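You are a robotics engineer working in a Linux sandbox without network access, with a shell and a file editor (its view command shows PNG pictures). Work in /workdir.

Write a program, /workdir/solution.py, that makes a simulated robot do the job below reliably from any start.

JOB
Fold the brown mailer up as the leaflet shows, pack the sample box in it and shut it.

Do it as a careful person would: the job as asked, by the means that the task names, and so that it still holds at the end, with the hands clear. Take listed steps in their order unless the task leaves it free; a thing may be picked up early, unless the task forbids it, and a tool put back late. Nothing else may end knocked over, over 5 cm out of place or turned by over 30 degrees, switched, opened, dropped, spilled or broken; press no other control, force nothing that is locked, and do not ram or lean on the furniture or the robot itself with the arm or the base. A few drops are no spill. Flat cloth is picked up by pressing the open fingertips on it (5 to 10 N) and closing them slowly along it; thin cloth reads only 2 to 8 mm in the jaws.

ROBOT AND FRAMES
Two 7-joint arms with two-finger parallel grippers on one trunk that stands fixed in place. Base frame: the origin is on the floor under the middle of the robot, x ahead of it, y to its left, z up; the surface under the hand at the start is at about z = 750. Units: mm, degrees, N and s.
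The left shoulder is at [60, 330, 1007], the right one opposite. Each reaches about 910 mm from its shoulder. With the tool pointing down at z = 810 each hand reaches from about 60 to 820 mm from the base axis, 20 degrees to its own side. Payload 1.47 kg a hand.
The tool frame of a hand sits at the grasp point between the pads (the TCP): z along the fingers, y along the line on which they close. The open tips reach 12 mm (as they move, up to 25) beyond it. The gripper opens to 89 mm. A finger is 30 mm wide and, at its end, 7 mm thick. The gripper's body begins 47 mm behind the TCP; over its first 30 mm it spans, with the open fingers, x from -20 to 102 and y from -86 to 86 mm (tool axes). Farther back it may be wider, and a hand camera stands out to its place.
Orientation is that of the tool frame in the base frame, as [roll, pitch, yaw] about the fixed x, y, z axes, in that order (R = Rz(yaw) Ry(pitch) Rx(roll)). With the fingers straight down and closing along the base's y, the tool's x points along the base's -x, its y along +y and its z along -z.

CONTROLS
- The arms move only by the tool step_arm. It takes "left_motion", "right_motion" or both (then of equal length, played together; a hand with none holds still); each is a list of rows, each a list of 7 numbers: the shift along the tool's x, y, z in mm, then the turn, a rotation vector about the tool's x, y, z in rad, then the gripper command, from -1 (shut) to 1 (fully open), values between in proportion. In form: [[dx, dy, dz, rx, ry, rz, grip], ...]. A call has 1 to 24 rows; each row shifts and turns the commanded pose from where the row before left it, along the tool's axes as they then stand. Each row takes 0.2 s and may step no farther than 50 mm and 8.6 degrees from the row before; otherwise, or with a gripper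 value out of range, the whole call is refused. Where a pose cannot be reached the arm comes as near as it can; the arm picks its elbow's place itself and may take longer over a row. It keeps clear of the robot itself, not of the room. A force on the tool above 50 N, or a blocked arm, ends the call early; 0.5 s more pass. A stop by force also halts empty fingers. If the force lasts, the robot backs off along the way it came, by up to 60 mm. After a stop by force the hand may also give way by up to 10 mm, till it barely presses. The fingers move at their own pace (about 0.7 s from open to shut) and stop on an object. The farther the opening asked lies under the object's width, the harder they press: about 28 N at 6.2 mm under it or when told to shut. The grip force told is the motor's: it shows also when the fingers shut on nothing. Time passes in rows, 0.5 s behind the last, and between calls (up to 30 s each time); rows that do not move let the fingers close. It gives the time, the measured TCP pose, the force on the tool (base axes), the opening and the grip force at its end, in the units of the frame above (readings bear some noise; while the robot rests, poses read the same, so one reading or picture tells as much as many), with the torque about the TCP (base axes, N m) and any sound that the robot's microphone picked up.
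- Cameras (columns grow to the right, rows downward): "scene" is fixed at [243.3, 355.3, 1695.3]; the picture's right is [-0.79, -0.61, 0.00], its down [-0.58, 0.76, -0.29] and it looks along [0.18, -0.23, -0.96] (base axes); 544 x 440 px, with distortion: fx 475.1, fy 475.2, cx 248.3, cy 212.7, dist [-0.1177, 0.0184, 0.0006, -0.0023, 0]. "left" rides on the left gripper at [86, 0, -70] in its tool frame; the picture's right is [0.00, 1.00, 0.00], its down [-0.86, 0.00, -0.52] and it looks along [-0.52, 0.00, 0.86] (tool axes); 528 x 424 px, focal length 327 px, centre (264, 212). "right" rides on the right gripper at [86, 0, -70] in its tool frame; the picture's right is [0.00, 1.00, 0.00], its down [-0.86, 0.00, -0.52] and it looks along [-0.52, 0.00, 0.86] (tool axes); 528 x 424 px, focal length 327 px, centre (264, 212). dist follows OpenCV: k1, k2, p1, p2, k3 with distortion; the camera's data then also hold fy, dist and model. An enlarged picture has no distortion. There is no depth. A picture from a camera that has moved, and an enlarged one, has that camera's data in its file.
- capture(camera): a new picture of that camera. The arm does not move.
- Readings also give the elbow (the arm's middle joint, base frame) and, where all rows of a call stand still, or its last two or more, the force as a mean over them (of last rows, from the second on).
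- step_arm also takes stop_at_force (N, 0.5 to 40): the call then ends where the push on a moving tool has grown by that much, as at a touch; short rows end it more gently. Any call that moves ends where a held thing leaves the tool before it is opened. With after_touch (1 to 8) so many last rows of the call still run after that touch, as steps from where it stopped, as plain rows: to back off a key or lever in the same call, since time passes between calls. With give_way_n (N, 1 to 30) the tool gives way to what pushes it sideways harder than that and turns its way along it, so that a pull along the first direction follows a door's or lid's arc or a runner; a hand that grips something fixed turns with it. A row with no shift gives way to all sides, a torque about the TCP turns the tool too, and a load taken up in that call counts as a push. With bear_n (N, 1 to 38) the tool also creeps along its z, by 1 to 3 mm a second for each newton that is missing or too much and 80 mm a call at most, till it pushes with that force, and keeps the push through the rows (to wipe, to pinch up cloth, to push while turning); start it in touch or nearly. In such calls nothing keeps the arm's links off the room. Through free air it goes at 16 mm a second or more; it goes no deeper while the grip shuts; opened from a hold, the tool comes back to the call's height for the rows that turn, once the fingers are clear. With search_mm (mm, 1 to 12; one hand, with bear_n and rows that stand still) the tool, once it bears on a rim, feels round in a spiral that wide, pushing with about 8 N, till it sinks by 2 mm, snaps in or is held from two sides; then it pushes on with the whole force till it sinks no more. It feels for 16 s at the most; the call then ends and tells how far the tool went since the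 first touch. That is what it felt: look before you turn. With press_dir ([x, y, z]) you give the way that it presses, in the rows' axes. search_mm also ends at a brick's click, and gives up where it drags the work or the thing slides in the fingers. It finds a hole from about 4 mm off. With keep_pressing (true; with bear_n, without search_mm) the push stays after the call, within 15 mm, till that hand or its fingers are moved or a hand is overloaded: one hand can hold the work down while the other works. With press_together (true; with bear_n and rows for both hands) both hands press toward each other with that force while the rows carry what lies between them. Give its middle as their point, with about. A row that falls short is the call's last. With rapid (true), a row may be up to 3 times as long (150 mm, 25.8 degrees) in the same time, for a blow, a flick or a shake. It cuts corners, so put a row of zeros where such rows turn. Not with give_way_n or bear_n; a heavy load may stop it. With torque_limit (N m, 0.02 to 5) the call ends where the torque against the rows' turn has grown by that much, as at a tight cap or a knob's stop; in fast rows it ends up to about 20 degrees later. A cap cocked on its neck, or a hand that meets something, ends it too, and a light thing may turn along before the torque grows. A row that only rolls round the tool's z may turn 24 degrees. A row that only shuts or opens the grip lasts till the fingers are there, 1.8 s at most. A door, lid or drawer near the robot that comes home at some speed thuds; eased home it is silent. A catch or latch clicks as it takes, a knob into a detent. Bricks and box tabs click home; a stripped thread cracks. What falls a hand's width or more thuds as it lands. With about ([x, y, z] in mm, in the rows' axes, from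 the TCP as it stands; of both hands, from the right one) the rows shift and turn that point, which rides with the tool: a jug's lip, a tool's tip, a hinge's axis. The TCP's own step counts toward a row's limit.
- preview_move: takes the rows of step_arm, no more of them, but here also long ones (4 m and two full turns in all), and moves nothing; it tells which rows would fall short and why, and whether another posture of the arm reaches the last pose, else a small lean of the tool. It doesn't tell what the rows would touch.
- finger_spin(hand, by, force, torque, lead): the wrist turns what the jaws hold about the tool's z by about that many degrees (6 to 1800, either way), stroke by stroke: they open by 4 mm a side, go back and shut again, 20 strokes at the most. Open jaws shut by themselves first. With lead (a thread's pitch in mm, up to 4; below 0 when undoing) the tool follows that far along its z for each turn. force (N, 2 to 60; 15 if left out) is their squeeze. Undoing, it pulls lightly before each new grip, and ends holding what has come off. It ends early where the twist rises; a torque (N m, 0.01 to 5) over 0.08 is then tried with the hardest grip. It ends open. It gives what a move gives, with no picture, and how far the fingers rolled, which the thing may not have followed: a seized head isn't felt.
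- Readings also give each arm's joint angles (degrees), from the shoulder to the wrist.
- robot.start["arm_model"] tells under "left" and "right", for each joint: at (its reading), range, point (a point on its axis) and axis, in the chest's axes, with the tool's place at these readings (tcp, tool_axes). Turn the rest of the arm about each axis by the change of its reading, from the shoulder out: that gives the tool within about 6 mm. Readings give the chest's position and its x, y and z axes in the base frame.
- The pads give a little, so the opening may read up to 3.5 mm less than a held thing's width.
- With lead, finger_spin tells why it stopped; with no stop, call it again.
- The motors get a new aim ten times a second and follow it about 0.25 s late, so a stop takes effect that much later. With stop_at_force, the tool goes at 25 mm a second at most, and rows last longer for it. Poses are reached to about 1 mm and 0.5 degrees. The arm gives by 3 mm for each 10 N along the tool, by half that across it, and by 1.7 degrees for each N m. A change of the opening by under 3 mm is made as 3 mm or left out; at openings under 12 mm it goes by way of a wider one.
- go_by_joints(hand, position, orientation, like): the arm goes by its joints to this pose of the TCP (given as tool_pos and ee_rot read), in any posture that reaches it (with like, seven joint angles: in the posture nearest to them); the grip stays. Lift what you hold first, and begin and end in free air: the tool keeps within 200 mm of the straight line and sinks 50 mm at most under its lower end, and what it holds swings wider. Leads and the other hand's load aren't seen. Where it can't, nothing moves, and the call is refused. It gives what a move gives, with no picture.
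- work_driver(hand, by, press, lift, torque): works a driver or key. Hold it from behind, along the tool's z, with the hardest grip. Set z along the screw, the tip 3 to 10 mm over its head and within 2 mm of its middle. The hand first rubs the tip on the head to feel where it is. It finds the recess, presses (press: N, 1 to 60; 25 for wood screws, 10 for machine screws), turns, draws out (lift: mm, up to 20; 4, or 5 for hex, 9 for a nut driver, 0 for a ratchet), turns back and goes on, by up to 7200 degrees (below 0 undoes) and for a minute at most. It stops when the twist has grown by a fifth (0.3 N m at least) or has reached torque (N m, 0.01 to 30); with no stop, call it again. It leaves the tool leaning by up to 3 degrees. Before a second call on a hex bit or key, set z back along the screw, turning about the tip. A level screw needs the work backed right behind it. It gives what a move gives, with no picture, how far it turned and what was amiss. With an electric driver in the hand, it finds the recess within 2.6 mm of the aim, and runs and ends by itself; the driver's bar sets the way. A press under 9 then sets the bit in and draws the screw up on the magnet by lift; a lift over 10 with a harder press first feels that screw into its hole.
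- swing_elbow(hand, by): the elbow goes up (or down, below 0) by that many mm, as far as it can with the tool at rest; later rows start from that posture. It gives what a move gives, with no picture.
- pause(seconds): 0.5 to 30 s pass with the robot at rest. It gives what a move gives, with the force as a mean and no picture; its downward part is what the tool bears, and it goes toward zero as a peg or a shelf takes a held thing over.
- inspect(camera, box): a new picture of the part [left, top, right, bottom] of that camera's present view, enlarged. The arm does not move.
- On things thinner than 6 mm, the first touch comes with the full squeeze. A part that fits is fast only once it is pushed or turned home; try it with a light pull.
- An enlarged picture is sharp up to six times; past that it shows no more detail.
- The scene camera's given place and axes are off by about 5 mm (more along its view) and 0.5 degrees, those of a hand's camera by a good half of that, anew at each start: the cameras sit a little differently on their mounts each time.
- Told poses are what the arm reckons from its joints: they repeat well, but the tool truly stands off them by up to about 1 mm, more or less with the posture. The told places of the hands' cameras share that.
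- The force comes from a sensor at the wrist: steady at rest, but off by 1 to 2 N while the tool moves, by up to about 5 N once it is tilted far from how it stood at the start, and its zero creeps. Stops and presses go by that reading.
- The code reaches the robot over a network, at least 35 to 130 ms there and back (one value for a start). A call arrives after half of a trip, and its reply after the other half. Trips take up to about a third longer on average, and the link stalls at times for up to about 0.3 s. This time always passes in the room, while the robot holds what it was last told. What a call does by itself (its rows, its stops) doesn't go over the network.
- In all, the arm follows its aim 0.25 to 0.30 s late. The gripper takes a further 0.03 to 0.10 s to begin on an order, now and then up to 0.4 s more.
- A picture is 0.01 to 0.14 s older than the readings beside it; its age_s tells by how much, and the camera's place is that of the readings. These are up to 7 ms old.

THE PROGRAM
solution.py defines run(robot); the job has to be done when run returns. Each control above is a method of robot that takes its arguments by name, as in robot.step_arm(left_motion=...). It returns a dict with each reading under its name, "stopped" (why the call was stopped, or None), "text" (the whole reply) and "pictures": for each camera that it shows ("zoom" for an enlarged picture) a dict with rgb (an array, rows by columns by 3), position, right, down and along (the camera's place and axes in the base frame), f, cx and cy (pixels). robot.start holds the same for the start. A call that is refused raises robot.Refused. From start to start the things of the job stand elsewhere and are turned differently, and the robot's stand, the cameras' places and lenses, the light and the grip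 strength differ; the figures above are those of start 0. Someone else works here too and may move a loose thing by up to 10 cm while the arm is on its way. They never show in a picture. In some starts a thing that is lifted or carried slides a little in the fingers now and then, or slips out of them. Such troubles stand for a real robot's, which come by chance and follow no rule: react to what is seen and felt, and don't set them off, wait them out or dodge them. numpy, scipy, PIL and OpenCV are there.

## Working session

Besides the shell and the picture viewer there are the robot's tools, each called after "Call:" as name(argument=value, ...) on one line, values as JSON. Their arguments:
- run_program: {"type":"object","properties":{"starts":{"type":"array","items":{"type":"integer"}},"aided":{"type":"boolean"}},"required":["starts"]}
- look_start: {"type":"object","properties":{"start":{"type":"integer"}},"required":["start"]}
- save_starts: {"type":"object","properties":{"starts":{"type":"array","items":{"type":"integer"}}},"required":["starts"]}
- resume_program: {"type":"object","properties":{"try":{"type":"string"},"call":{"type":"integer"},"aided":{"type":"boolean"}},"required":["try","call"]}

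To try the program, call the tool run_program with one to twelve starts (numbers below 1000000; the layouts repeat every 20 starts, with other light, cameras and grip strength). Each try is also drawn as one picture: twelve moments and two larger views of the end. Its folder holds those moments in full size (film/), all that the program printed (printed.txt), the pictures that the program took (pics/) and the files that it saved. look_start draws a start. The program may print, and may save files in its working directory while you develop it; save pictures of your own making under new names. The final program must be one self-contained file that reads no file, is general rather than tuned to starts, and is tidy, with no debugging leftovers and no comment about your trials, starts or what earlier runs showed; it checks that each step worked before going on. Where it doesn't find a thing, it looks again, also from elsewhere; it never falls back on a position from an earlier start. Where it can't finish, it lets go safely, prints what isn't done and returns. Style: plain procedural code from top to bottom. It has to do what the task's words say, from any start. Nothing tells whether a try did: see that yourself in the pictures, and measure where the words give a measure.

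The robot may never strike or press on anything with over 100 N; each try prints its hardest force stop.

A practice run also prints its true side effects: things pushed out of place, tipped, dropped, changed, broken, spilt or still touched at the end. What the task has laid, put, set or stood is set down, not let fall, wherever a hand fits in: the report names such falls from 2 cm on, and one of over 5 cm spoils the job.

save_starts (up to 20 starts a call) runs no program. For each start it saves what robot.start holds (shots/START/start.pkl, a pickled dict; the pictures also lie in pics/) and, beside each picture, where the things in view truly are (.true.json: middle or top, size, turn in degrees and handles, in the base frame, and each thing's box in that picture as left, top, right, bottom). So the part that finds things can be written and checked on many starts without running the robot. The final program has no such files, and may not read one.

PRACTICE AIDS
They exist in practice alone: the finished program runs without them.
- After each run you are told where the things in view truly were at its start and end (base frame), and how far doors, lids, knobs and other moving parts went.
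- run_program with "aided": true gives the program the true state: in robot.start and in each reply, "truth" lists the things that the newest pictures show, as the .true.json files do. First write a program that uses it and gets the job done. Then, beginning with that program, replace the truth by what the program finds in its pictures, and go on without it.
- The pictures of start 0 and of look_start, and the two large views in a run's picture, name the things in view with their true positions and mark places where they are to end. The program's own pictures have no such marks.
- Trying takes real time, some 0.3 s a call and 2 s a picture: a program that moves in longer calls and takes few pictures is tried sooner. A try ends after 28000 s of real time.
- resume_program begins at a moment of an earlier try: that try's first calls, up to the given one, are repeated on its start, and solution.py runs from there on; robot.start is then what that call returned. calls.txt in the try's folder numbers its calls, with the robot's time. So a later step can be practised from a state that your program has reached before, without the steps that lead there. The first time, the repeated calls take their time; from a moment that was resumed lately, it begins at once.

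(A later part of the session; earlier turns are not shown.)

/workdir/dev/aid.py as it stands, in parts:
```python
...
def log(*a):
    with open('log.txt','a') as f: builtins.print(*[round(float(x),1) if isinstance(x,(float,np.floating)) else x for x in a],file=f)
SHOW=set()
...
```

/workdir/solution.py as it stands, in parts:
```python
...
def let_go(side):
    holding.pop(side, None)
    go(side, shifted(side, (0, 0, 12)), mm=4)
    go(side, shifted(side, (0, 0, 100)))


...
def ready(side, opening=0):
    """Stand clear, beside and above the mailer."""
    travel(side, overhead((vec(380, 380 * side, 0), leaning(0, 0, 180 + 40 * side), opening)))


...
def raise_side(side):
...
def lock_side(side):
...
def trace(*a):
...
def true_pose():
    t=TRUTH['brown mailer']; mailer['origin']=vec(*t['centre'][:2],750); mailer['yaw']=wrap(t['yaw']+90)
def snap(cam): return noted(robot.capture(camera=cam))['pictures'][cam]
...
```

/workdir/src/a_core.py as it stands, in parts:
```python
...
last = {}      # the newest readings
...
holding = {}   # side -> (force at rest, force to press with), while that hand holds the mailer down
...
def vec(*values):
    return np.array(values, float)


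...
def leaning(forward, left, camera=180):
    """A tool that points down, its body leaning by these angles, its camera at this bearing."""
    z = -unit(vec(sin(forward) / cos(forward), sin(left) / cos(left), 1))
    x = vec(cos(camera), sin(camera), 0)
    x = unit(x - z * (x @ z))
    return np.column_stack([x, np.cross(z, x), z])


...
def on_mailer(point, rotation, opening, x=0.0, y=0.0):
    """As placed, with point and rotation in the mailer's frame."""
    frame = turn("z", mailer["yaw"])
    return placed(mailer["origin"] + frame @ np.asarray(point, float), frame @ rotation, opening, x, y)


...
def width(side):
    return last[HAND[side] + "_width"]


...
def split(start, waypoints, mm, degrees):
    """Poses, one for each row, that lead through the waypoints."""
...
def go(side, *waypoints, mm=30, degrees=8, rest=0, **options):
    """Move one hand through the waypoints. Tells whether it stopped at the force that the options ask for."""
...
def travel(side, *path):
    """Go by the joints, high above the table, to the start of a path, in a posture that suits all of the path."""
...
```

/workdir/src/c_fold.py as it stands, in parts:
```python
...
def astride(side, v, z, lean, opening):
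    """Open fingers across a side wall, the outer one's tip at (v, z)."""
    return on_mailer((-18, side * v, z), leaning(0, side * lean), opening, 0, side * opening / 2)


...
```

```bash
cd /workdir; cat src/a_core.py
```

```text
import re

import cv2
import numpy as np
from scipy.spatial.transform import Rotation

HAND = {1: "left", -1: "right"}
CARD = 2.8
robot = None
arm_model = {}
last = {}      # the newest readings
aim = {}       # side -> commanded (position, rotation, opening)
holding = {}   # side -> (force at rest, force to press with), while that hand holds the mailer down
mailer = {"origin": np.array([0.0, 0.0, 750.0]), "yaw": 0.0}


class Trouble(Exception):
    """A step that did not work."""


# ---------------------------------------------------------------- geometry

def vec(*values):
    return np.array(values, float)


def unit(v):
    return v / np.linalg.norm(v)


def cos(degrees):
    return np.cos(np.radians(degrees))


def sin(degrees):
    return np.sin(np.radians(degrees))


def turn(axis, degrees):
    return Rotation.from_euler(axis, degrees, degrees=True).as_matrix()


def wrap(degrees):
    return (degrees + 180) % 360 - 180


def tip(opening):
    """How far the fingertips stand beyond the TCP."""
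    return np.sqrt(55 ** 2 - (opening / 2 - 8.9) ** 2) - 30.04


def leaning(forward, left, camera=180):
    """A tool that points down, its body leaning by these angles, its camera at this bearing."""
    z = -unit(vec(sin(forward) / cos(forward), sin(left) / cos(left), 1))
    x = vec(cos(camera), sin(camera), 0)
    x = unit(x - z * (x @ z))
    return np.column_stack([x, np.cross(z, x), z])


def placed(point, rotation, opening, x=0.0, y=0.0):
    """The waypoint that brings the spot (x, y) of the fingertips' plane to a point of the base frame."""
    return point - rotation @ vec(x, y, tip(opening)), rotation, opening


def on_mailer(point, rotation, opening, x=0.0, y=0.0):
    """As placed, with point and rotation in the mailer's frame."""
    frame = turn("z", mailer["yaw"])
    return placed(mailer["origin"] + frame @ np.asarray(point, float), frame @ rotation, opening, x, y)


def in_mailer(point):
    return turn("z", mailer["yaw"]).T @ (point - mailer["origin"])


# ---------------------------------------------------------------- moving

def noted(reply):
    if "left_tool_pos" in reply:
        last.clear()
        last.update(reply)
    return reply


def measured(side):
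    hand = HAND[side]
    return vec(*last[hand + "_tool_pos"]), Rotation.from_euler("xyz", last[hand + "_ee_rot"], degrees=True).as_matrix()


def fingertip(side, x=0.0, y=0.0):
    position, rotation = measured(side)
    return position + rotation @ vec(x, y, tip(aim[side][2]))


def force(side):
    return vec(*last.get(HAND[side] + "_mean force", last[HAND[side] + "_wrist_force"]))


def width(side):
    return last[HAND[side] + "_width"]


def resync(side):
    aim[side] = (*measured(side), aim[side][2])


def wait(seconds):
    for _ in range(int(np.ceil(seconds / 30))):
        noted(robot.pause(seconds=min(seconds, 30)))


def split(start, waypoints, mm, degrees):
    """Poses, one for each row, that lead through the waypoints."""
    poses = []
    for end in waypoints:
        swing = Rotation.from_matrix(start[1].T @ end[1]).as_rotvec()
        count = int(np.ceil(max(np.linalg.norm(end[0] - start[0]) / mm, np.degrees(np.linalg.norm(swing)) / degrees, 1) - 1e-6))
        for part in np.arange(1, count + 1) / count:
            poses.append((start[0] + part * (end[0] - start[0]),
                          start[1] @ Rotation.from_rotvec(part * swing).as_matrix(),
                          start[2] + part * (end[2] - start[2])))
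        start = end
    return poses


def rows(start, poses):
    result = []
    for pose in poses:
        shift = start[1].T @ (pose[0] - start[0])
        swing = Rotation.from_matrix(start[1].T @ pose[1]).as_rotvec()
        result.append([float(value) for value in (*shift, *swing, np.clip(pose[2] / 44.35 - 1, -1, 1))])
        start = pose
    return result


def go(side, *waypoints, mm=30, degrees=8, rest=0, **options):
    """Move one hand through the waypoints. Tells whether it stopped at the force that the options ask for."""
    poses = split(aim[side], waypoints, mm, degrees)
    poses += poses[-1:] * rest
    while poses:
        reply = noted(robot.step_arm(**{HAND[side] + "_motion": rows(aim[side], poses[:24])}, **options))
        stopped = reply["stopped"]
        if not stopped and "out of reach" not in reply["text"]:
            aim[side] = poses[:24][-1]
            poses = poses[24:]
            continue
        row = re.search(r"row (\d+)", stopped or reply["text"])
        done = min(int(row.group(1)), len(poses)) if row else 1
        aim[side] = (*measured(side), poses[done - 1][2])
        trace("stop", stopped or [l for l in reply["text"].split("\n") if "out of reach" in l])
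        if not stopped:
            raise Trouble(f"the {HAND[side]} hand cannot reach its pose")
        if "as much as was asked" not in stopped and "left the tool" not in stopped:
            raise Trouble(f"the {HAND[side]} hand ran into something")
        if -side in holding:    # any stop makes the other hand give way
            wait(1)
            press(-side)
        if "as much as was asked" in stopped:
            return True
        poses = split(aim[side], poses[done:done + 1], mm, degrees) + poses[done + 1:]
    return False


def shifted(side, shift, opening=None):
    position, rotation, now = aim[side]
    return position + np.asarray(shift, float), rotation, now if opening is None else opening


def insist(side, waypoint):
    """Go to a waypoint against a springy load, making up for what the arm gives."""
    at_rest = force(side)
    go(side, waypoint, mm=6, rest=2)
    for _ in range(4):
        missing = waypoint[0] - measured(side)[0]
        if np.linalg.norm(missing) < 1 or np.linalg.norm(force(side) - at_rest) > 20:
            return
        go(side, shifted(side, missing), mm=3, rest=2)


def set_opening(side, opening):
    go(side, shifted(side, (0, 0, 0), opening), rest=3)


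def kinematics(side, joints):
    """The tool's position and rotation at these joint angles, and how they change with each angle."""
    model = arm_model[HAND[side]]
    shift, rotation, points, axes = vec(*last["chest position"]), np.array(last["chest axes"]).T, [], []
    for point, axis, change in zip(np.array(model["point"]), np.array(model["axis"]), np.radians(joints - model["at"])):
        points.append(shift + rotation @ point)
        axes.append(rotation @ axis)
        step = cv2.Rodrigues(axis * change)[0]
        shift, rotation = shift + rotation @ (point - step @ point), rotation @ step
    position = shift + rotation @ model["tcp"]
    rates = np.hstack([np.cross(axes, position - points) / 1000, axes]).T
    return position, rotation @ np.array(model["tool_axes"]).T, rates


def solve(side, joints, pose, tries):
    """The joint angles next to the given ones that reach a pose, or None."""
    for _ in range(tries):
        position, rotation, rates = kinematics(side, joints)
        error = np.r_[(pose[0] - position) / 1000, Rotation.from_matrix(pose[1] @ rotation.T).as_rotvec()]
        if np.abs(error).max() < 1e-3:
            return joints
        step = np.degrees(rates.T @ np.linalg.solve(rates @ rates.T + 1e-4 * np.eye(6), error))
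        joints = joints + step * min(1, 20 / np.abs(step).max())
    return None


def posture_for(side, path):
    """The cost and the joint angles of the posture from which the arm follows a path most easily."""
    low, high = np.array(arm_model[HAND[side]]["range"]).T
    poses = split(path[0], path[1:], 40, 10)
    best = np.inf, None
    bearing = np.degrees(np.arctan2(330 - side * path[0][0][1], path[0][0][0]))
    for swivel in (0, 20, 40, 60, 80, 100):
        first = solve(side, vec(bearing + swivel, -15 - swivel / 2, -swivel, 120, -swivel / 2, 70, -90), path[0], 60)
        if first is None:
            continue
        first[6] = wrap(first[6])
        track = [first]
        for pose in poses:
            track.append(solve(side, track[-1], pose, 8))
            if track[-1] is None:
                break
        else:
            margin = min((track - low).min(), (high - track).min())
            cost = 3 * max(20 - margin, 0) + 0.1 * np.abs(np.diff(track, axis=0)).sum() + 0.2 * abs(swivel - 40)
            if margin > 0 and cost < best[0]:
                best = cost, first
    return best


def overhead(waypoint):
    """The same pose, higher than anything of the job."""
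    position, rotation, opening = waypoint
    return vec(*position[:2], mailer["origin"][2] + 285), rotation, opening


def travel(side, *path):
    """Go by the joints, high above the table, to the start of a path, in a posture that suits all of the path."""
    position, rotation, opening = overhead(path[0])
    _, posture = posture_for(side, [overhead(path[0]), *path])
    if posture is None:
        raise Trouble(f"the {HAND[side]} hand cannot reach its work")
    if aim[side][0][2] < position[2] - 5:
        go(side, overhead(aim[side]), mm=45)
    angles = Rotation.from_matrix(rotation).as_euler("xyz", degrees=True)
    noted(robot.go_by_joints(hand=HAND[side], position=position.tolist(), orientation=angles.tolist(), like=posture.tolist()))
    aim[side] = position, rotation, aim[side][2]
    if opening != aim[side][2]:
        set_opening(side, opening)


def touch_down(side, depth=10):
    """Lower the hand till it feels the surface."""
    if not go(side, shifted(side, (0, 0, -depth)), mm=0.5, stop_at_force=3):
        raise Trouble(f"the {HAND[side]} hand finds no surface under it")


def press(side):
    """Bring a holding hand to its force."""
    at_rest, wanted = holding[side]
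    for _ in range(12):
        felt = force(side) - at_rest
        step = (felt - vec(0, 0, wanted)) / vec(2.2, 2.2, 3.6)
        if np.abs(step).max() < 1.1 and felt[2] > 0.75 * wanted:
            return
        touching = felt[2] > 1.5
        go(side, shifted(side, step if touching else (0, 0, step[2])), mm=2 if touching else 0.8, rest=2)
    raise Trouble(f"the {HAND[side]} hand cannot hold the mailer down")


def hold(side, u, v, forward, outward, newtons=26, height=CARD):
    """Hold the mailer down with shut fingers."""
    rotation = leaning(forward, side * outward)
    spot = lambda z: on_mailer((u, v, height + z), rotation, 0, 15 * np.sign(-forward), 7 * side)
    travel(side, spot(25), spot(0))
    go(side, spot(25))
    go(side, spot(3), mm=8, rest=2)
    holding[side] = force(side), newtons
    press(side)


def let_go(side):
    holding.pop(side, None)
    go(side, shifted(side, (0, 0, 12)), mm=4)
    go(side, shifted(side, (0, 0, 100)))
```

```bash
cd /workdir; cat src/c_fold.py; cat src/d_lid.py; cat dev/aid.py
```

```text
# ---------------------------------------------------------------- folding

def ready(side, opening=0):
    """Stand clear, beside and above the mailer."""
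    travel(side, overhead((vec(380, 380 * side, 0), leaning(0, 0, 180 + 40 * side), opening)))


def edge_pose(flap, lead, lift, out, height, lean):
    """Both fingers' narrow sides at a flap's edge, one of them `lead` ahead of the other and `lift` above it."""
    outward = vec(cos(flap["bearing"]), sin(flap["bearing"]), 0)
    along = np.cross(vec(0, 0, 1), outward)
    span = flap["opening"] + 7
    across = unit(along * np.sqrt(span ** 2 - lead ** 2 - lift ** 2) - outward * lead + vec(0, 0, lift))
    z = -outward * sin(lean) - vec(0, 0, cos(lean))
    z = unit(z - across * (z @ across))
    x = np.cross(across, z)
    x *= np.sign(x @ vec(cos(flap["camera"]), sin(flap["camera"]), 0))
    point = outward * (flap["hinge"] + out) + along * flap["aside"] + vec(0, 0, flap["table"] + height)
    return on_mailer(point, np.column_stack([x, np.cross(z, x), z]), flap["opening"], -15 * np.sign(x @ outward))


def on_arc(flap, angle, radius, lean, below=0.0):
    """The fingers' tips on a flap's outer face, this far from its crease, when it stands at this angle."""
    out = radius * cos(angle) + CARD / 2 * sin(angle) - below * sin(lean)
    height = radius * sin(angle) + CARD / 2 * (1 - cos(angle)) - below * cos(lean)
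    return edge_pose(flap, 0, 0, out, height, lean)


def get_under(side, flap, holder, rest_of_path=()):
    """Get the fingers under a flat flap: one lifts its edge by friction, the other takes it over from lower down."""
    edge, bite = flap["length"], flap["bite"]
    outward = vec(cos(flap["bearing"]), sin(flap["bearing"]), 0)
    flap["table"] = 0.0
    travel(side, edge_pose(flap, 3, -1, edge + 9, 4, -2), *rest_of_path)
    go(side, edge_pose(flap, 3, -1, edge + 9, 25, -2))
    go(side, edge_pose(flap, 3, -1, edge + 9, 4, -2), mm=10, rest=2)
    touch_down(side)
    hold(-side, *holder)
    x = -15 * np.sign(aim[side][1][:, 0] @ turn("z", mailer["yaw"]) @ outward)
    flap["table"] = in_mailer(fingertip(side, x))[2] - 0.7
    at_rest = force(side)
    go(side, edge_pose(flap, 3, -1, edge + 1.5 - bite, 0.5, -2), mm=2, rest=2)
    found = in_mailer(fingertip(side, x)) @ outward - 1.2 - flap["hinge"] - edge
    trace("push", flap["table"], found, force(side) - at_rest)
    go(side, edge_pose(flap, 3, 7, edge + 1 - bite, 4.5, -2),
       edge_pose(flap, -2.5, 7, edge + 1 - bite, 4.5, -2),
       edge_pose(flap, -2.5, 0, edge + 1 - bite, 1, -2),
       edge_pose(flap, 0, 0, edge - bite, 1, -2), mm=2, degrees=3, rest=2)
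    trace("under", force(side) - at_rest)


def crease_back_wall():
    """Break the back wall's crease by raising the base, so that the lid afterwards stands off the table."""
    flap = dict(bearing=180, hinge=-56.5, length=166.2, aside=50, opening=60, camera=180, bite=6.0)
    get_under(-1, flap, (98, 45, 15, 20))
    for angle, radius in ((4, 161), (8, 162), (15, 163), (25, 165), (35, 166), (45, 166)):
        go(-1, on_arc(flap, angle, radius, -2, min(angle, 10)), mm=8, rest=2)
        trace(angle)
    for angle in (35, 25, 15):
        go(-1, on_arc(flap, angle, 166, -2, 12), mm=8, rest=2)
        trace(angle)
    go(-1, shifted(-1, (-15, 0, 0)), shifted(-1, (-15, 0, 100)))
    let_go(1)
    trace("creased")


def fold_front_wall():
    flap = dict(bearing=180, hinge=56.5, length=53.2, aside=50, opening=60, camera=180, bite=6.5)
    get_under(-1, flap, (22, 45, 0, 30))
    go(-1, *[on_arc(flap, angle, radius, -2, 6) for angle, radius in ((15, 47), (25, 46), (35, 46), (50, 47), (70, 49))], mm=6, rest=2)
    trace("70")
    go(-1, *[on_arc(flap, angle, 44, 0) for angle in range(90, 141, 10)], mm=8, rest=2)
    insist(-1, on_arc(flap, 155, 44, 0))
    wait(25)
    trace("over")
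    go(-1, *[on_arc(flap, angle, 44, 0) for angle in range(150, 79, -10)], mm=8)
    go(-1, shifted(-1, (-10, 0, 0)), shifted(-1, (-10, 0, 100)))
    trace("front")


def against(point, normal, rotation, opening=0):
    """The fingertips' foremost corner on a face of the mailer, given by a point and its outward normal."""
    local = rotation.T @ normal
    return on_mailer(point, rotation, opening, -15 * np.sign(local[0]), -(opening / 2 + 7) * np.sign(local[1]))


def behind_lid(angle, radius, v, forward, left):
    normal = vec(sin(angle), 0, -cos(angle))
    point = vec(56.5, v, CARD / 2) + radius * vec(cos(angle), 0, sin(angle)) + CARD / 2 * normal
    return against(point, normal, leaning(forward, left))


def fold_back_wall():
    hold(1, -15, 45, -15, 30)
    outside = behind_lid(4, 186, -125, 0, -50)
    travel(-1, outside, *[behind_lid(*k) for k in ((45, 178, -62, 0, -55), (90, 180, -55, 15, -50), (120, 110, -35, 25, -22), (153, 44, -30, 15, 0))])
    go(-1, outside, mm=25)
    for key in ((4, 186, -68, 0, -50), (20, 182, -66, 0, -52), (45, 178, -62, 0, -55), (70, 180, -58, 5, -55), (90, 180, -55, 15, -50), (70, 180, -58, 5, -55), (40, 178, -62, 0, -55)):
        go(-1, behind_lid(*key), mm=15)
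    trace("swap")
    let_go(1)
    hold(1, 0, 180, 0, 15)
    for key in ((70, 180, -58, 5, -55), (90, 180, -55, 15, -50), (105, 160, -45, 25, -38), (120, 110, -35, 25, -22), (132, 44, -30, 24, -10), (140, 44, -30, 15, 0)):
        go(-1, behind_lid(*key), mm=15)
    insist(-1, behind_lid(153, 44, -30, 15, 0))
    wait(25)
    trace("held")
    for key in ((140, 44, -30, 15, 0), (132, 44, -30, 24, -10), (120, 110, -35, 25, -22), (105, 160, -45, 25, -38), (90, 180, -55, 15, -50), (70, 190, -58, 5, -55)):
        go(-1, behind_lid(*key), mm=15)
    go(-1, shifted(-1, (0, -60, 30)))
    trace("back")


def behind_ear(side, end, angle, radius, forward, outward, hinge=(57.5, 94.5, 6)):
    """Shut fingers, low down, on the outer face of an ear (end: -1 front, 1 back) that is folded by this angle."""
    normal = vec(end * cos(angle), side * sin(angle), 0)
    point = vec(hinge[0] * end, hinge[1] * side, 0) + radius * vec(-end * sin(angle), side * cos(angle), 0) + CARD / 2 * normal
    position, rotation, opening = against(point, normal, leaning(forward, side * outward))
    lowest = min((position + rotation @ vec(x, y, tip(0)))[2] for x in (-15, 15) for y in (-7, 7))
    return position + vec(0, 0, mailer["origin"][2] + hinge[2] - lowest), rotation, opening


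def fold_ear(side, end):
    if end > 0:
        keys = ((-45, 45, 0, 42), (0, 40, 0, 40), (50, 40, -12, 35), (75, 40, -20, 25), (90, 40, -24, 18), (125, 40, -22, 8), (162, 42, -22, 0))
    else:
        keys = ((-50, 42, -5, 10), (0, 40, -5, 10), (45, 42, -5, 10), (75, 48, 0, 10), (105, 28, 0, 5), (125, 33, 0, 0), (140, 40, 0, 0), (162, 42, 2, 0))
    path = [behind_ear(side, end, *key) for key in keys]
    back_off = lambda pose: (pose[0] - pose[1][:, 2] * 110, pose[1], 0)
    travel(side, back_off(path[0]), *path)
    go(side, back_off(path[0]))
    go(side, path[0], mm=20)
    go(side, *path[1:], mm=8, rest=2)
    trace("ear in")
    wait(10)
    go(side, *path[-2:2:-1], mm=8)
    go(side, back_off(path[3]), mm=20)
    trace("ear")


def straighten_walls():
    """Ease the front and the back wall upright again."""
    front = [on_mailer((u, -40, 35), leaning(0, 0), 0, -15) for u in (-85, -56)]
    back = [behind_lid(angle, 185, -40, 0, -10) for angle in (66, 80, 97)]
    for path in (front, back):
        travel(-1, *path)
        go(-1, path[0])
        go(-1, *path[1:], mm=8, rest=3)
        trace("nudge")
        go(-1, *path[-2::-1], mm=8)
        trace("nudged")


def over_side(side, angle, radius, lean):
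    """Shut fingers on the inner wall, bent over the upright outer wall by this angle."""
    normal = vec(0, side * cos(angle), sin(angle))
    point = vec(-20, 96 * side, 57) + radius * vec(0, -side * sin(angle), cos(angle)) + 3 * normal
    return against(point + vec(7, 0, 0), normal + vec(-1e-3, 0, 0), leaning(0, side * lean, -90 * side))


def astride(side, v, z, lean, opening):
    """Open fingers across a side wall, the outer one's tip at (v, z)."""
    return on_mailer((-18, side * v, z), leaning(0, side * lean), opening, 0, side * opening / 2)


def raise_side(side):
    flap = dict(bearing=90 * side, hinge=98, length=114.7, aside=0, opening=53, camera=-90 * side, bite=4.0)
    flap['table']=0; get_under(side, flap, (-32, -15 * side, -3, 20), [on_arc(flap, 30, 113, 38), over_side(side, 30, 48, 30), over_side(side, 110, 36, 32)])
    for key in ((4, 111, 0, 7), (8, 112, 15, 10), (15, 113, 30, 12), (30, 113, 38, 15), (50, 100, 38, 0)):
        go(side, on_arc(flap, *key[:2], *key[2:]), mm=5, degrees=4)
    flap.update(opening=0, aside=20 * side)
    for key in ((65, 85, 35), (80, 80, 30), (92, 85, 30)):
        go(side, on_arc(flap, *key), mm=8)
    go(side, *[over_side(side, *key) for key in ((5, 46, 30), (30, 48, 30), (55, 48, 30), (70, 24, 32), (90, 34, 32), (110, 36, 32))], mm=8, rest=2)
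    trace("prefold")
    wait(15)
    go(side, *[over_side(side, *key) for key in ((90, 34, 32), (70, 24, 32), (55, 48, 30), (30, 48, 30), (0, 48, 30))], mm=8)
    go(side, shifted(side, (0, 50 * side, 10)), mm=8)
    trace("raised")


def lock_side(side):
    keys = ((128, 25, 55, 85), (100, 32, 55, 80), (100, 35, 45, 60), (100, 32, 30, 48), (100, 25, 15, 42), (100, 15, 5, 32), (100, 12, 0, 20), (99.5, 12, 0, 12), (95, 12, 0, 0))
    path = [astride(side, *key) for key in keys]
    start = path[0][0] - path[0][1][:, 2] * 70, *path[0][1:]
    travel(side, start, *path)
    go(side, start)
    go(side, path[0], mm=15)
    go(side, *path[1:], mm=5, degrees=4, rest=4)
    trace("pinched", width(side))
    go(side, astride(side, 110, 12, 0, 30), rest=3)
    trace("open")
    top = lambda z: on_mailer((-18, 94.7 * side, z), leaning(0, 0), 0)
    go(side, astride(side, 110, 70, 0, 30), mm=15)
    go(side, top(70), rest=3)
    go(side, top(59), mm=4)
    go(side, top(48), mm=1, rest=2)
    trace("top")
    go(side, top(70), mm=4)


def push_forward(distance):
    """Push the mailer away from the robot by its front edge."""
    spot = lambda u, z: on_mailer((u, -10, z), leaning(0, 0), 88, -15)
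    go(-1, spot(-120, 120))
    go(-1, spot(-120, 20), mm=20)
    go(-1, spot(-120, 1.2), mm=8, rest=2)
    go(-1, spot(-109.7 + distance, 1.2), mm=10, rest=2)
    go(-1, spot(-120 + distance, 3), spot(-120 + distance, 100), mm=15)


# ---------------------------------------------------------------- the lid

LID_HINGE = vec(58.0, 0, 54.9)


def hold_by_wall(side):
    hold(side, -15, 96.5 * side, 0, 70, 14, 56.3)


def fold_wing(side):
    keys = ((-30, 36, 5, 42), (0, 34, 0, 42), (50, 36, -12, 35), (75, 38, -20, 25), (90, 38, -24, 18), (125, 38, -22, 8), (160, 39, -22, 0), (182, 39, -22, 0))
    path = [behind_ear(side, 1, *key, hinge=(59, 87, 92)) for key in keys]
    back_off = lambda pose: (pose[0] - pose[1][:, 2] * 90, pose[1], 0)
    travel(side, back_off(path[0]), *path)
    go(side, back_off(path[0]))
    go(side, path[0], mm=20)
    for key, pose in zip(keys[1:], path[1:]):
        go(side, pose, mm=8, rest=2)
        trace(key[0])
    wait(10)
    go(side, *path[-2:2:-1], mm=8)
    go(side, back_off(path[3]), mm=20)
    trace("wing")


def forward(angle):
    """The direction that leans from upright toward the mailer's front by this angle."""
    return vec(-sin(angle), 0, cos(angle))


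def crosswise(lean):
    """A tool that leans toward the mailer's front and closes along its depth."""
    z, x = -forward(lean), vec(0, 1, 0)
    return np.column_stack([x, np.cross(z, x), z])


def on_tuck_flap(lid, flap, opening, radius=18):
    point = LID_HINGE + 109.5 * forward(lid) + radius * forward(lid + flap)
    return on_mailer(point, crosswise(lid + flap), opening)


def fold_tuck_flap():
    """Fold the tuck flap over and bend the lid back, out of the sample box's way."""
    arc = [on_tuck_flap(-2 - 68 * part, 110 * part, 0) for part in np.linspace(0, 1, 8)]
    travel(-1, on_tuck_flap(-2, 0, 60), *arc)
    go(-1, on_tuck_flap(-2, 0, 60, 60))
    go(-1, on_tuck_flap(-2, 0, 60), mm=15)
    set_opening(-1, 0)
    trace("pinched", width(-1))
    for pose in arc:
        go(-1, pose, mm=6, rest=2)
        trace("arc")
    wait(10)
    go(-1, on_tuck_flap(-55, 88, 0), on_tuck_flap(-40, 65, 0), mm=6)
    set_opening(-1, 40)
    go(-1, on_tuck_flap(-40, 65, 40, 90), mm=15)
    trace("tuck")
import builtins
np.set_printoptions(precision=1,suppress=True,linewidth=200)
TRUTH={}
SHORT={'front wall':'F','back wall':'B','lid':'Lid','tuck flap':'T'}
for s_,c_ in (('left','l'),('right','r')):
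    for n_,k_ in (('outer wall','O'),('wall top','W'),('inner wall','I'),('front ear','FE'),('back ear','BE'),('lid wing','G')): SHORT[s_+' '+n_]=c_+k_
FRESH=[]
_noted=noted
def noted(reply):
    if reply.get('truth'):
        FRESH[:]=[t['name'].replace('brown mailer ','') for t in reply['truth']]
        for t in reply['truth']: TRUTH[t['name'].replace('brown mailer ','')]=t
    for l in reply.get('text','').split('\n'):
        if l and not l.startswith(('time_s','left_','right_','chest','left joints allow','right joints allow','stopped','stops so far','taken','picture','truth','scene','left','right','zoom')): log('   ~',l[:150])
    if 'left_joint angles' in reply:
        with open('joints.txt','a') as f: builtins.print(reply['time_s'],*[' '.join('%.0f'%x for x in reply[h+k])+' |' for h in ('left','right') for k in ('_tool_pos','_joint angles','_elbow')],file=f)
    return _noted(reply)
def log(*a):
    with open('log.txt','a') as f: builtins.print(*[round(float(x),1) if isinstance(x,(float,np.floating)) else x for x in a],file=f)
SHOW=set()
def trace(*a):
    if a[0]=='stop':
        if 'as much as was asked' not in str(a[1]): log('  !',str(a[1])[:170])
        return
    t=TRUTH.get('brown mailer'); s=''
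    if t:
        d=in_mailer(vec(*t['centre']))
        s=f"d{d[0]:.0f},{d[1]:.0f},{d[2]-1:.0f},{wrap(t['yaw']+90-mailer['yaw']):.0f}{' tilt%d'%t['tilt'] if t['tilt'] else ''}|"+' '.join(f"{v}={TRUTH[k]['now']:.0f}" for k,v in SHORT.items() if k in FRESH and abs(TRUTH[k]['now'])>=1 and (not SHOW or v in SHOW))
    f=' '.join(HAND[h][0].upper()+','.join('%.1f'%x for x in force(h)) for h in (1,-1) if np.linalg.norm(force(h))>.8)
    log(*a,s+'|'+f)
def true_pose():
    t=TRUTH['brown mailer']; mailer['origin']=vec(*t['centre'][:2],750); mailer['yaw']=wrap(t['yaw']+90)
def snap(cam): return noted(robot.capture(camera=cam))['pictures'][cam]
def begin(r):
    global robot
    robot=r; noted(r.start)
    import pickle; arm_model.update(r.start.get('arm_model') or pickle.load(open('/workdir/shots/10/start.pkl','rb'))['arm_model'])
    if 'left_tool_pos' not in r.start: wait(.5)
    for s in (1,-1): aim[s]=(*measured(s), 0 if width(s)<2 else width(s))
```

```bash
cd /workdir; ls runs | tail -5; cat dev/l; tail -30 solution.py; dev/mk <<'E'
snap('scene'); true_pose(); trace('start')
raise_side(-1)
lock_side(-1)
let_go(1); ready(1); ready(-1); snap('scene'); trace('done')
E
```

```text
034_start10
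035_start10
036_start10
037_start10
038_start10
#!/bin/bash
cd /workdir; d=$(ls -d runs/* | tail -1); echo $d; tail -5 $d/printed.txt | cut -c1-200; grep -v "stopped: stopped in row.*as much as was asked" $d/log.txt | cut -c1-${1:-200}
def trace(*a):
    if a[0]=='stop':
        if 'as much as was asked' not in str(a[1]): log('  !',str(a[1])[:170])
        return
    t=TRUTH.get('brown mailer'); s=''
    if t:
        d=in_mailer(vec(*t['centre']))
        s=f"d{d[0]:.0f},{d[1]:.0f},{d[2]-1:.0f},{wrap(t['yaw']+90-mailer['yaw']):.0f}{' tilt%d'%t['tilt'] if t['tilt'] else ''}|"+' '.join(f"{v}={TRUTH[k]['now']:.0f}" for k,v in SHORT.items() if k in FRESH and abs(TRUTH[k]['now'])>=1 and (not SHOW or v in SHOW))
    f=' '.join(HAND[h][0].upper()+','.join('%.1f'%x for x in force(h)) for h in (1,-1) if np.linalg.norm(force(h))>.8)
    log(*a,s+'|'+f)
def true_pose():
    t=TRUTH['brown mailer']; mailer['origin']=vec(*t['centre'][:2],750); mailer['yaw']=wrap(t['yaw']+90)
def snap(cam): return noted(robot.capture(camera=cam))['pictures'][cam]
def begin(r):
    global robot
    robot=r; noted(r.start)
    import pickle; arm_model.update(r.start.get('arm_model') or pickle.load(open('/workdir/shots/10/start.pkl','rb'))['arm_model'])
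    if 'left_tool_pos' not in r.start: wait(.5)
    for s in (1,-1): aim[s]=(*measured(s), 0 if width(s)<2 else width(s))
def run(r):
    begin(r)
    try:
        snap('scene'); true_pose(); log(list(last))
        SHOW.update('F B lFE lBE lO lW lI'.split())
        top=lambda z,u=-18: on_mailer((u,94.7,z),leaning(0,0),0)
        travel(1,top(60)); go(1,top(80)); go(1,top(60),mm=5,rest=2); snap('scene'); snap('left')
        for z in (57,55,53,51,49,47,60):
            go(1,top(z),mm=1,rest=2); trace(z,in_mailer(fingertip(1))[2])
        ready(1); snap('scene'); trace('end')
    except Trouble as e: log('TROUBLE',e); trace('end')
```

View /workdir/start0/pics/000_scene.png

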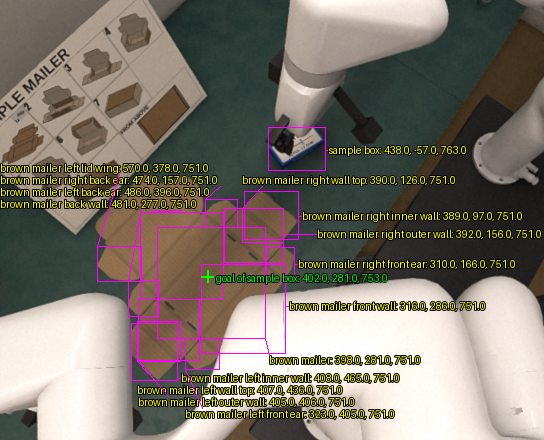

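```bash
cd /workdir; tail -4 runs/038_start10/calls.txt | cut -c1-200; tail -2 runs/038_start10/joints.txt; tail -14 runs/038_start10/log.txt | cut -c1-200; dev/mk <<'E'
snap('scene'); true_pose(); trace('start')
raise_side(-1)
lock_side(-1)
let_go(1); ready(1); ready(-1); snap('scene'); trace('done')
E
```

```text
294 634.7 s step_arm
295 636.3 s step_arm
296 637.9 s go_by_joints
297 638.0 s capture
636.3 383 136 1035 | 83 -29 -42 125 -19 78 -125 | 83 440 1283 | 380 -380 1035 | 43 -41 -38 132 -24 83 -124 | -36 -465 1254 |
637.9 380 380 1035 | 43 -42 -38 133 -24 83 -124 | -38 465 1254 | 380 -379 1035 | 43 -41 -38 132 -24 83 -124 | -36 -465 1254 |
   ~ taken
['stopped', 'text', 'time_s', 'left_tool_pos', 'left_ee_rot', 'left_wrist_force', 'left_ft_torque', 'left_width', 'left_gripper_force', 'left_joint angles', 'left_elbow', 'right_tool_pos', 'right_ee_r
   ~ taken
   ~ taken
57 57.6 d0,0,-0,0|F=91 B=85 lO=90 lW=78 lI=101 lFE=90|L-0.4,-0.8,0.9
   ~ heard: click, click
55 56.8 d0,0,-0,0|F=91 B=88 lO=90 lW=80 lI=99 lFE=90|L-2.4,-0.3,4.3
53 56.6 d0,0,-0,0|F=91 B=88 lO=90 lW=80 lI=99 lFE=90|L-4.0,1.0,8.4
51 56.2 d0,0,-0,0|F=91 B=88 lO=90 lW=84 lI=96 lFE=90|L-6.9,1.3,14.2
49 56.0 d0,0,-0,0|F=91 B=88 lO=90 lW=88 lI=92 lFE=90|L-8.3,2.3,19.2
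47 55.7 d0,0,-0,0|F=91 B=88 lO=90 lW=91 lI=89 lFE=90|L-10.2,3.7,23.5
60 60.3 d0,0,-0,0|F=91 B=88 lO=90 lW=90 lI=89 lFE=90|L-0.8,-0.7,-0.4
   ~ taken
end d0,0,-0,0|B=88 lO=90 lW=90 lI=89 lFE=90|L-0.9,-0.7,-0.2
```

Call:
resume_program(try="038_start10", call=297, aided=true)

```text
start 10: the program ran to its end; ended at 757 s after 52 calls; force stops 0; side effects: none; picture: runs/039_start10/film.png
truly, at the start (base frame, mm): brown mailer middle [356.0, 41.0, 751.0], turned -87.0 degrees; sample box middle [395.0, -272.0, 763.0], turned -69.0 degrees; brown mailer inside top [360.0, 41.0, 753.0], turned -87.0 degrees; brown mailer left back ear middle [431.0, 165.0, 751.0], turned to 0.0 degrees (shut 90.0, open 0.0); brown mailer left lid wing middle [515.0, 156.0, 751.0], turned to 0.0 degrees (shut 90.0, open 0.0); brown mailer left outer wall middle [349.0, 166.0, 751.0], turned to -0.0 degrees (shut 90.0, open 0.0); brown mailer left wall top middle [347.0, 196.0, 751.0], turned to 0.0 degrees (shut 90.0, open 0.0); brown mailer left inner wall middle [346.0, 225.0, 751.0], turned to 0.0 degrees (shut 90.0, open 0.0); brown mailer back wall middle [439.0, 45.0, 751.0], turned to -0.0 degrees (shut 90.0, open 0.0); brown mailer lid middle [520.0, 50.0, 751.0], turned to -0.0 degrees (shut 90.0, open 0.0); brown mailer left front ear middle [267.0, 156.0, 751.0], turned to -0.0 degrees (shut 90.0, open 0.0); brown mailer tuck flap middle [597.0, 54.0, 751.0], turned to -0.0 degrees (shut 90.0, open 0.0); brown mailer front wall middle [273.0, 36.0, 751.0], turned to 0.0 degrees (shut 90.0, open 0.0); brown mailer right inner wall middle [366.0, -143.0, 751.0], turned to 0.0 degrees (shut 90.0, open 0.0); brown mailer right wall top middle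 [364.0, -114.0, 751.0], turned to 0.0 degrees (shut 90.0, open 0.0); brown mailer right back ear middle [444.0, -74.0, 751.0], turned to 0.0 degrees (shut 90.0, open 0.0)
truly, at the end (base frame, mm): brown mailer middle [411.0, 43.0, 751.0], turned -84.0 degrees; sample box middle [395.0, -272.0, 763.0], turned -69.0 degrees; brown mailer inside top [415.0, 44.0, 753.0], turned -84.0 degrees; brown mailer left lid wing middle [458.0, 155.0, 861.0], turned to 6.9 degrees (shut 90.0, open 0.0); brown mailer left wall top middle [402.0, 138.0, 805.0], turned to 90.3 degrees (shut 90.0, open 0.0); brown mailer left outer wall middle [402.0, 141.0, 778.0], turned to 89.5 degrees (shut 90.0, open 0.0); brown mailer left inner wall middle [402.0, 134.0, 778.0], turned to 88.9 degrees (shut 90.0, open 0.0); brown mailer tuck flap middle [474.0, 50.0, 937.0], turned to 0.9 degrees (shut 90.0, open 0.0); brown mailer right wall top middle [424.0, -86.0, 796.0], turned to 57.9 degrees (shut 90.0, open 0.0); brown mailer right lid wing middle [482.0, -56.0, 861.0], turned to 0.1 degrees (shut 90.0, open 0.0); brown mailer lid middle [471.0, 49.0, 859.0], turned to -0.7 degrees (shut 90.0, open 0.0); brown mailer right inner wall middle [422.0, -63.0, 812.0], turned to 41.3 degrees (shut 90.0, open 0.0); brown mailer right outer wall middle [423.0, -71.0, 772.0], turned to 51.1 degrees (shut 90.0, open 0.0); brown mailer right front ear middle [389.0, -53.0, 776.0], turned to 93.4 degrees (shut 90.0, open 0.0); brown mailer back wall middle [468.0, 49.0, 778.0], turned to 88.5 degrees (shut 90.0, open 0.0); brown mailer front wall middle [356.0, 38.0, 778.0], turned to 90.7 degrees (shut 90.0, open 0.0)
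truly, parts that move: brown mailer left back ear turns from 90 (shut) to 0 (open) degrees: 0 at the start, 0 to 0 on the way, 0 at the end; brown mailer left lid wing turns from 90 (shut) to 0 (open) degrees: 0 at the start, 0 to 6.9 on the way, 6.9 at the end; brown mailer left outer wall turns from 90 (shut) to 0 (open) degrees: -0 at the start, -0 to 90.5 on the way, 89.5 at the end; brown mailer left wall top turns from 90 (shut) to 0 (open) degrees: 0 at the start, 0 to 91.1 on the way, 90.3 at the end; brown mailer left inner wall turns from 90 (shut) to 0 (open) degrees: 0 at the start, 0 to 103.3 on the way, 88.9 at the end; brown mailer back wall turns from 90 (shut) to 0 (open) degrees: -0 at the start, -0 to 88.5 on the way, 88.5 at the end; brown mailer lid turns from 90 (shut) to 0 (open) degrees: -0 at the start, -0.8 to -0 on the way, -0.7 at the end; brown mailer left front ear turns from 90 (shut) to 0 (open) degrees: -0 at the start, -0 to -0 on the way, -0 at the end
```

```bash
cd /workdir; dev/l 220
```

```text
runs/039_start10
start d0,0,-0,0|B=88 T=1 lO=90 lW=90 lI=89 lG=7 rFE=95 rBE=96|L-0.8,-0.5,-0.2
push 0.3 -1.0 [-0.1 -5.5  2.9] d0,0,-0,0|F=91 B=88 lO=90 lW=90 lI=89 lG=7 rFE=95 rBE=96|L-1.6,0.6,26.1 R0.1,-5.7,3.6
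under [-0.8 -5.4  0.1] d0,0,-0,0|F=91 B=88 lO=90 lW=90 lI=89 lG=7 rO=2 rW=2 rI=1 rFE=95 rBE=96|L-1.6,0.6,26.1 R-0.6,-5.6,0.8
prefold d0,0,-0,0|F=91 B=88 lO=90 lW=90 lI=89 lG=7 rO=90 rW=97 rI=9 rFE=95 rBE=96|L-1.6,0.4,25.9 R1.1,0.2,1.8
  ! stopped in row 9 (right hand): the held thing left the tool; the commanded pose is now the measured one
raised d-0,-1,-0,0|F=91 B=88 lO=90 lW=90 lI=89 lG=7 rO=52 rW=57 rI=2 rFE=95 rBE=96|L-1.8,-0.3,25.4
pinched 20.8 d-0,-1,-0,0|F=91 B=88 lO=90 lW=90 lI=89 lG=7 rO=89 rW=90 rI=73 rFE=90 rBE=89|L-1.4,-1.1,25.0 R-2.3,5.2,10.8
open d-0,-1,-0,0|F=91 B=88 lO=90 lW=90 lI=89 lG=7 rO=89 rW=88 rI=76 rFE=89 rBE=89|L-1.5,-1.1,25.2 R-0.7,2.3,3.1
top d-0,-1,-0,0|F=91 B=88 lO=90 lW=90 lI=89 lG=7 rO=51 rW=68 rI=52 rFE=93 rBE=96|L-1.1,-1.2,24.6 R-5.0,-5.7,19.5
done d-0,-1,-0,0|F=91 B=88 lO=90 lW=90 lI=89 lG=7 rO=51 rW=58 rI=41 rFE=93|L-0.8,-0.5,-0.7
```

```bash
cd /workdir; cut -c1-200 runs/037_start10/log.txt | grep -v taken; sed -n '/^def run/,$p' runs/037_start10/solution.py 2>/dev/null | head -30; ls runs/039_start10 runs/039_start10/film
```

```text
push 0.4 -0.1 [-0.7 10.4  3.8] d0,0,-0,0|F=91 B=92 lFE=96 lBE=96|L-1.5,10.2,3.5 R0.2,-0.7,23.4
under [0.4 8.  0.2] d0,0,-0,0|F=91 B=92 lO=1 lW=2 lI=2 lFE=96 lBE=96|L-0.4,7.7,-0.1 R0.1,-0.9,23.6
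  ! stopped in row 3 (left hand): the held thing left the tool; the commanded pose is now the measured one
  ! stopped in row 5 (left hand): the held thing left the tool; the commanded pose is now the measured one
(5, 46, 30) d0,0,-0,0|F=91 B=81 lO=90 lW=3 lI=3 lFE=96 lBE=96|R-0.4,-1.8,22.5
(30, 48, 30) d0,0,-0,0|F=91 B=81 lO=91 lW=16 lI=13 lFE=98 lBE=96|L-0.7,0.8,0.1 R-0.1,-1.1,3.5
(55, 48, 30) d0,0,-0,0|F=91 B=81 lO=91 lW=40 lI=13 lFE=98 lBE=96|L0.5,0.4,1.0 R-0.1,-1.1,3.5
(70, 24, 32) d0,0,-0,0|F=91 B=81 lO=91 lW=52 lI=11 lFE=103 lBE=96|L-1.2,1.7,2.3 R0.0,-1.1,3.5
(90, 34, 32) d0,0,-0,0|F=91 B=81 lO=91 lW=72 lI=12 lFE=104 lBE=97|L0.5,0.1,2.3 R-0.0,-1.0,3.5
(110, 36, 32) d0,0,-0,0|F=91 B=82 lO=91 lW=78 lI=28 lFE=102 lBE=97|L0.2,-0.7,3.1 R0.0,-0.9,3.4
raised d0,0,-0,0|F=91 B=83 lO=52 lW=47 lI=12 lFE=97 lBE=96|L-0.2,-1.2,-0.1 R0.2,-0.5,3.3
rest d0,0,-0,0|F=91 B=83 lO=52 lW=47 lI=12 lFE=97 lBE=96|L-0.2,-1.2,-0.1 R0.2,-0.5,3.3
(128, 25, 55, 85) 85.3 d0,0,-0,0|F=91 B=83 lO=52 lW=47 lI=12 lFE=97 lBE=96|L0.2,-1.7,0.1 R-0.1,-0.3,3.3
(100, 32, 55, 80) 79.9 d0,0,1,0|F=91 B=83 lO=86 lW=47 lI=12 lFE=97 lBE=96|L0.3,0.0,-0.9 R0.0,-0.4,3.3
(100, 35, 45, 60) 60.5 d-0,-1,-0,0|F=91 B=83 lO=86 lW=55 lI=13 lFE=97 lBE=96|L0.1,-1.1,0.5 R0.1,-0.8,3.4
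(100, 32, 30, 48) 47.5 d-0,-1,-0,0|F=91 B=83 lO=90 lW=74 lI=18 lFE=97 lBE=96|L-0.7,-1.4,1.2 R0.1,-0.6,3.3
(100, 25, 15, 42) 42.1 d-0,-1,-0,0|F=91 B=84 lO=90 lW=86 lI=35 lFE=97 lBE=95|L0.3,-1.2,1.7 R0.1,-0.6,3.3
(100, 15, 5, 32) 32.7 d-0,-1,-0,0|F=91 B=85 lO=89 lW=93 lI=55 lFE=93 lBE=90|L-0.8,-1.7,1.5 R0.2,-0.5,3.3
(100, 12, 0, 20) 22.7 d-0,-1,-0,0|F=91 B=85 lO=89 lW=94 lI=68 lFE=90 lBE=90|L-2.5,-3.0,5.7 R0.3,-0.4,3.2
(99.5, 12, 0, 12) 14.3 d1,-0,-0,0|F=91 B=85 lO=89 lW=72 lI=101 lFE=90 lBE=89|L-2.0,-3.7,5.9 R0.5,0.0,3.1
(95, 12, 0, 0) 9.2 d1,-0,-0,0|F=91 B=85 lO=90 lW=70 lI=110 lFE=90 lBE=90|L-2.5,0.6,8.3 R0.5,-0.2,3.2
open d1,-0,-0,0|F=91 B=85 lO=90 lW=75 lI=104 lFE=90 lBE=90|L-0.6,-0.6,-0.3 R0.3,-0.2,3.3
end d1,-0,-0,0|B=85 lO=90 lW=76 lI=103 lBE=90|L-0.9,-0.6,-0.1
def run(r):
    begin(r)
    try:
        snap('scene'); true_pose()
        SHOW.update('F B lFE lBE lO lW lI'.split())
        raise_side(1); snap('scene'); trace('rest')
        lock_side(1)
        let_go(-1); ready(1); ready(-1); snap('scene'); trace('end')
    except Trouble as e: log('TROUBLE',e); trace('end')
runs/039_start10:
calls.txt
film
film.png
joints.txt
log.txt
pics
printed.txt
solution.py

runs/039_start10/film:
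00_615s.png
01_638s.png
02_638s.png
03_638s.png
04_672s.png
05_672s.png
06_709s.png
07_709s.png
08_747s.png
09_757s.png
10_757s.png
11_757s.png
```

View /workdir/runs/039_start10/film.png

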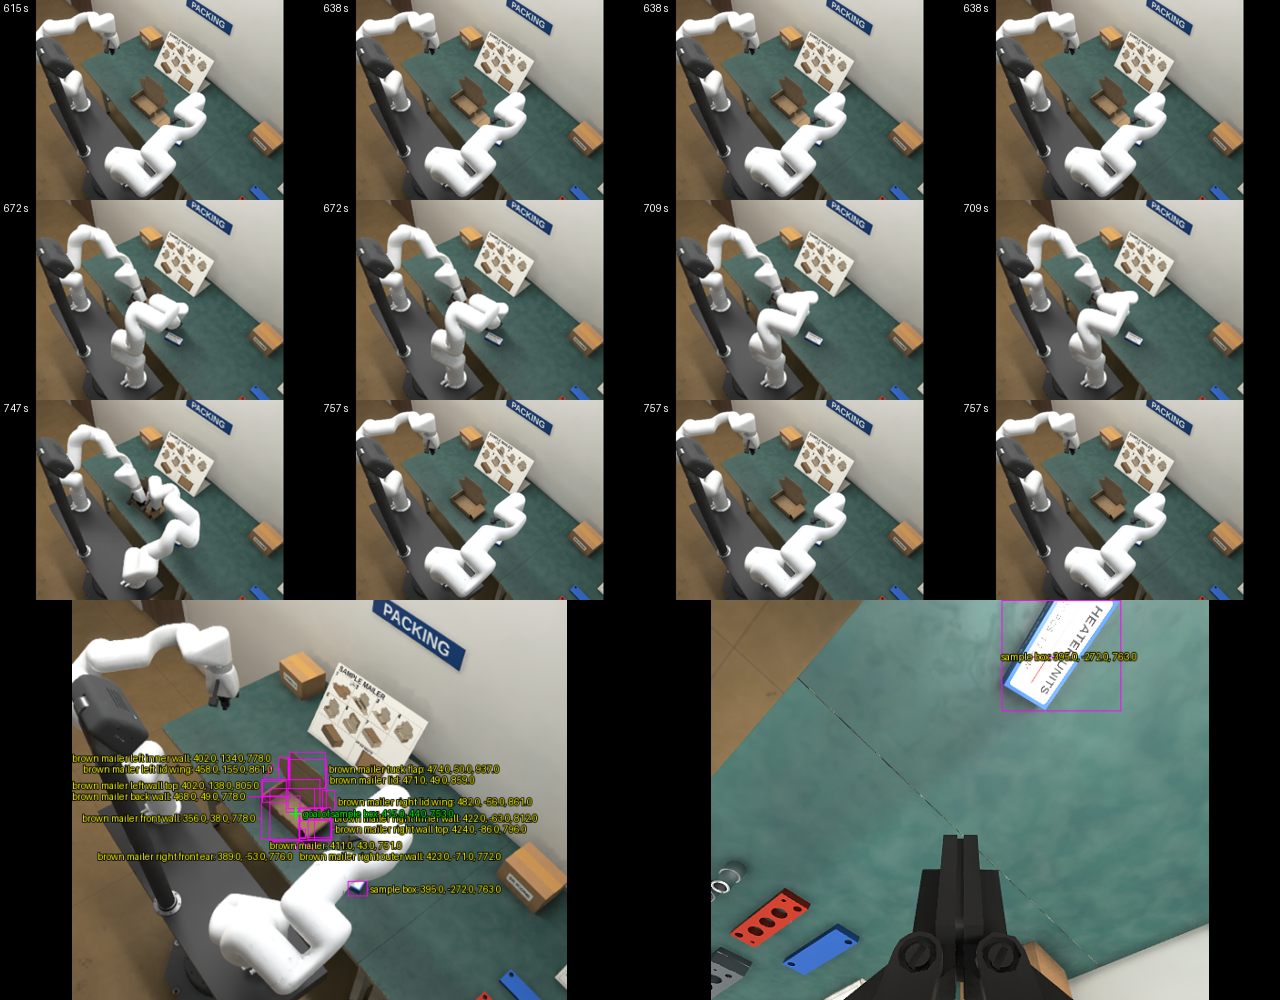

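```bash
cd /workdir; python - <<'E'
import re
s=open('dev/aid.py').read()
s=s.replace("log(*a,s+'|'+f)","log('%.0fs'%last['time_s'],*a,s+'|'+f)")
open('dev/aid.py','w').write(s)
s=open('src/c_fold.py').read()
old=s[s.index("def lock_side"):s.index("def push_forward")]
new='''def lock_side(side):
    keys = ((128, 25, 55, 85), (100, 32, 55, 80), (100, 35, 45, 60), (100, 32, 30, 48), (100, 25, 15, 42), (100, 14, 5, 36), (100, 8, 0, 30))
    path = [astride(side, *key) for key in keys]
    start = path[0][0] - path[0][1][:, 2] * 70, *path[0][1:]
    travel(side, start, *path)
    go(side, start)
    go(side, path[0], mm=15)
    go(side, *path[1:], mm=5, degrees=4, rest=2)
    trace("rolled", width(side))
    for key in ((100, 12, 0, 24), (100, 16, 0, 20), (100, 20, 0, 16), (99.5, 24, 0, 12)):
        go(side, astride(side, *key), mm=1.5)
        trace(key, width(side))
    go(side, astride(side, 95, 24, 0, 0), mm=1.5, rest=3)
    trace("pinched", width(side))
    go(side, astride(side, 110, 24, 0, 30), rest=3)
    trace("open")
    top = lambda z: on_mailer((-18, 94.7 * side, z), leaning(0, 0), 0)
    go(side, astride(side, 110, 70, 0, 30), mm=15)
    go(side, top(70), rest=3)
    go(side, top(59), mm=4)
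    go(side, top(48), mm=1, rest=2)
    trace("top")
    go(side, top(70), mm=4)


'''
open('src/c_fold.py','w').write(s.replace(old,new))
E
cat runs/039_start10/calls.txt | sed -n '297,340p' | tr '\n' ';'; awk '{print $1, $15,$16,$17}' runs/039_start10/joints.txt | tail -32 | tr '\n' ';'
```

```text
297 638.0 s capture;298 638.1 s capture;299 640.8 s go_by_joints;300 642.6 s step_arm;301 645.6 s step_arm;302 647.2 s step_arm;303 649.9 s step_arm;304 652.8 s go_by_joints;305 655.8 s step_arm;306 657.4 s step_arm;307 660.4 s step_arm;308 662.0 s step_arm;309 663.5 s step_arm;310 664.7 s step_arm;311 666.9 s step_arm;312 669.7 s step_arm;313 670.5 s step_arm;314 671.9 s step_arm;315 673.4 s step_arm;316 675.2 s step_arm;317 677.6 s step_arm;318 680.0 s step_arm;319 682.0 s step_arm;320 683.2 s step_arm;321 687.3 s step_arm;322 702.8 s pause;323 705.6 s step_arm;324 707.1 s pause;325 709.0 s step_arm;326 710.4 s step_arm;327 711.6 s step_arm;328 713.2 s step_arm;329 715.2 s step_arm;330 717.5 s step_arm;331 720.7 s go_by_joints;332 722.7 s step_arm;333 724.5 s step_arm;334 726.2 s step_arm;335 732.2 s step_arm;336 733.7 s step_arm;337 736.2 s step_arm;338 738.4 s step_arm;339 740.5 s step_arm;340 741.7 s step_arm;677.6 408 1242 |;680.0 408 1242 |;682.0 408 1242 |;683.2 408 1242 |;687.3 408 1242 |;702.8 408 1242 |;705.6 410 1242 |;707.1 409 1242 |;709.0 411 1241 |;710.4 410 1241 |;711.6 411 1241 |;713.2 411 1241 |;715.2 411 1241 |;717.5 411 1241 |;720.7 411 1241 |;722.7 411 1241 |;724.5 411 1241 |;726.2 411 1241 |;732.2 411 1241 |;733.7 411 1241 |;736.2 411 1241 |;738.4 411 1241 |;740.5 411 1241 |;741.7 411 1241 |;744.9 411 1241 |;746.7 411 1241 |;747.9 412 1244 |;749.3 475 1243 |;750.8 507 1231 |;752.8 464 1254 |;754.4 464 1255 |;756.9 464 1255 |;
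```

```bash
cd /workdir; dev/mk <<'E'
snap('scene'); true_pose(); SHOW.update('F B rO rW rI rFE rBE rG'.split()); trace('start')
holding[1]=vec(-.8,-.5,0),26
lock_side(-1)
let_go(1); ready(1); ready(-1); snap('scene'); trace('done')
E
```

```text
(no output)
```

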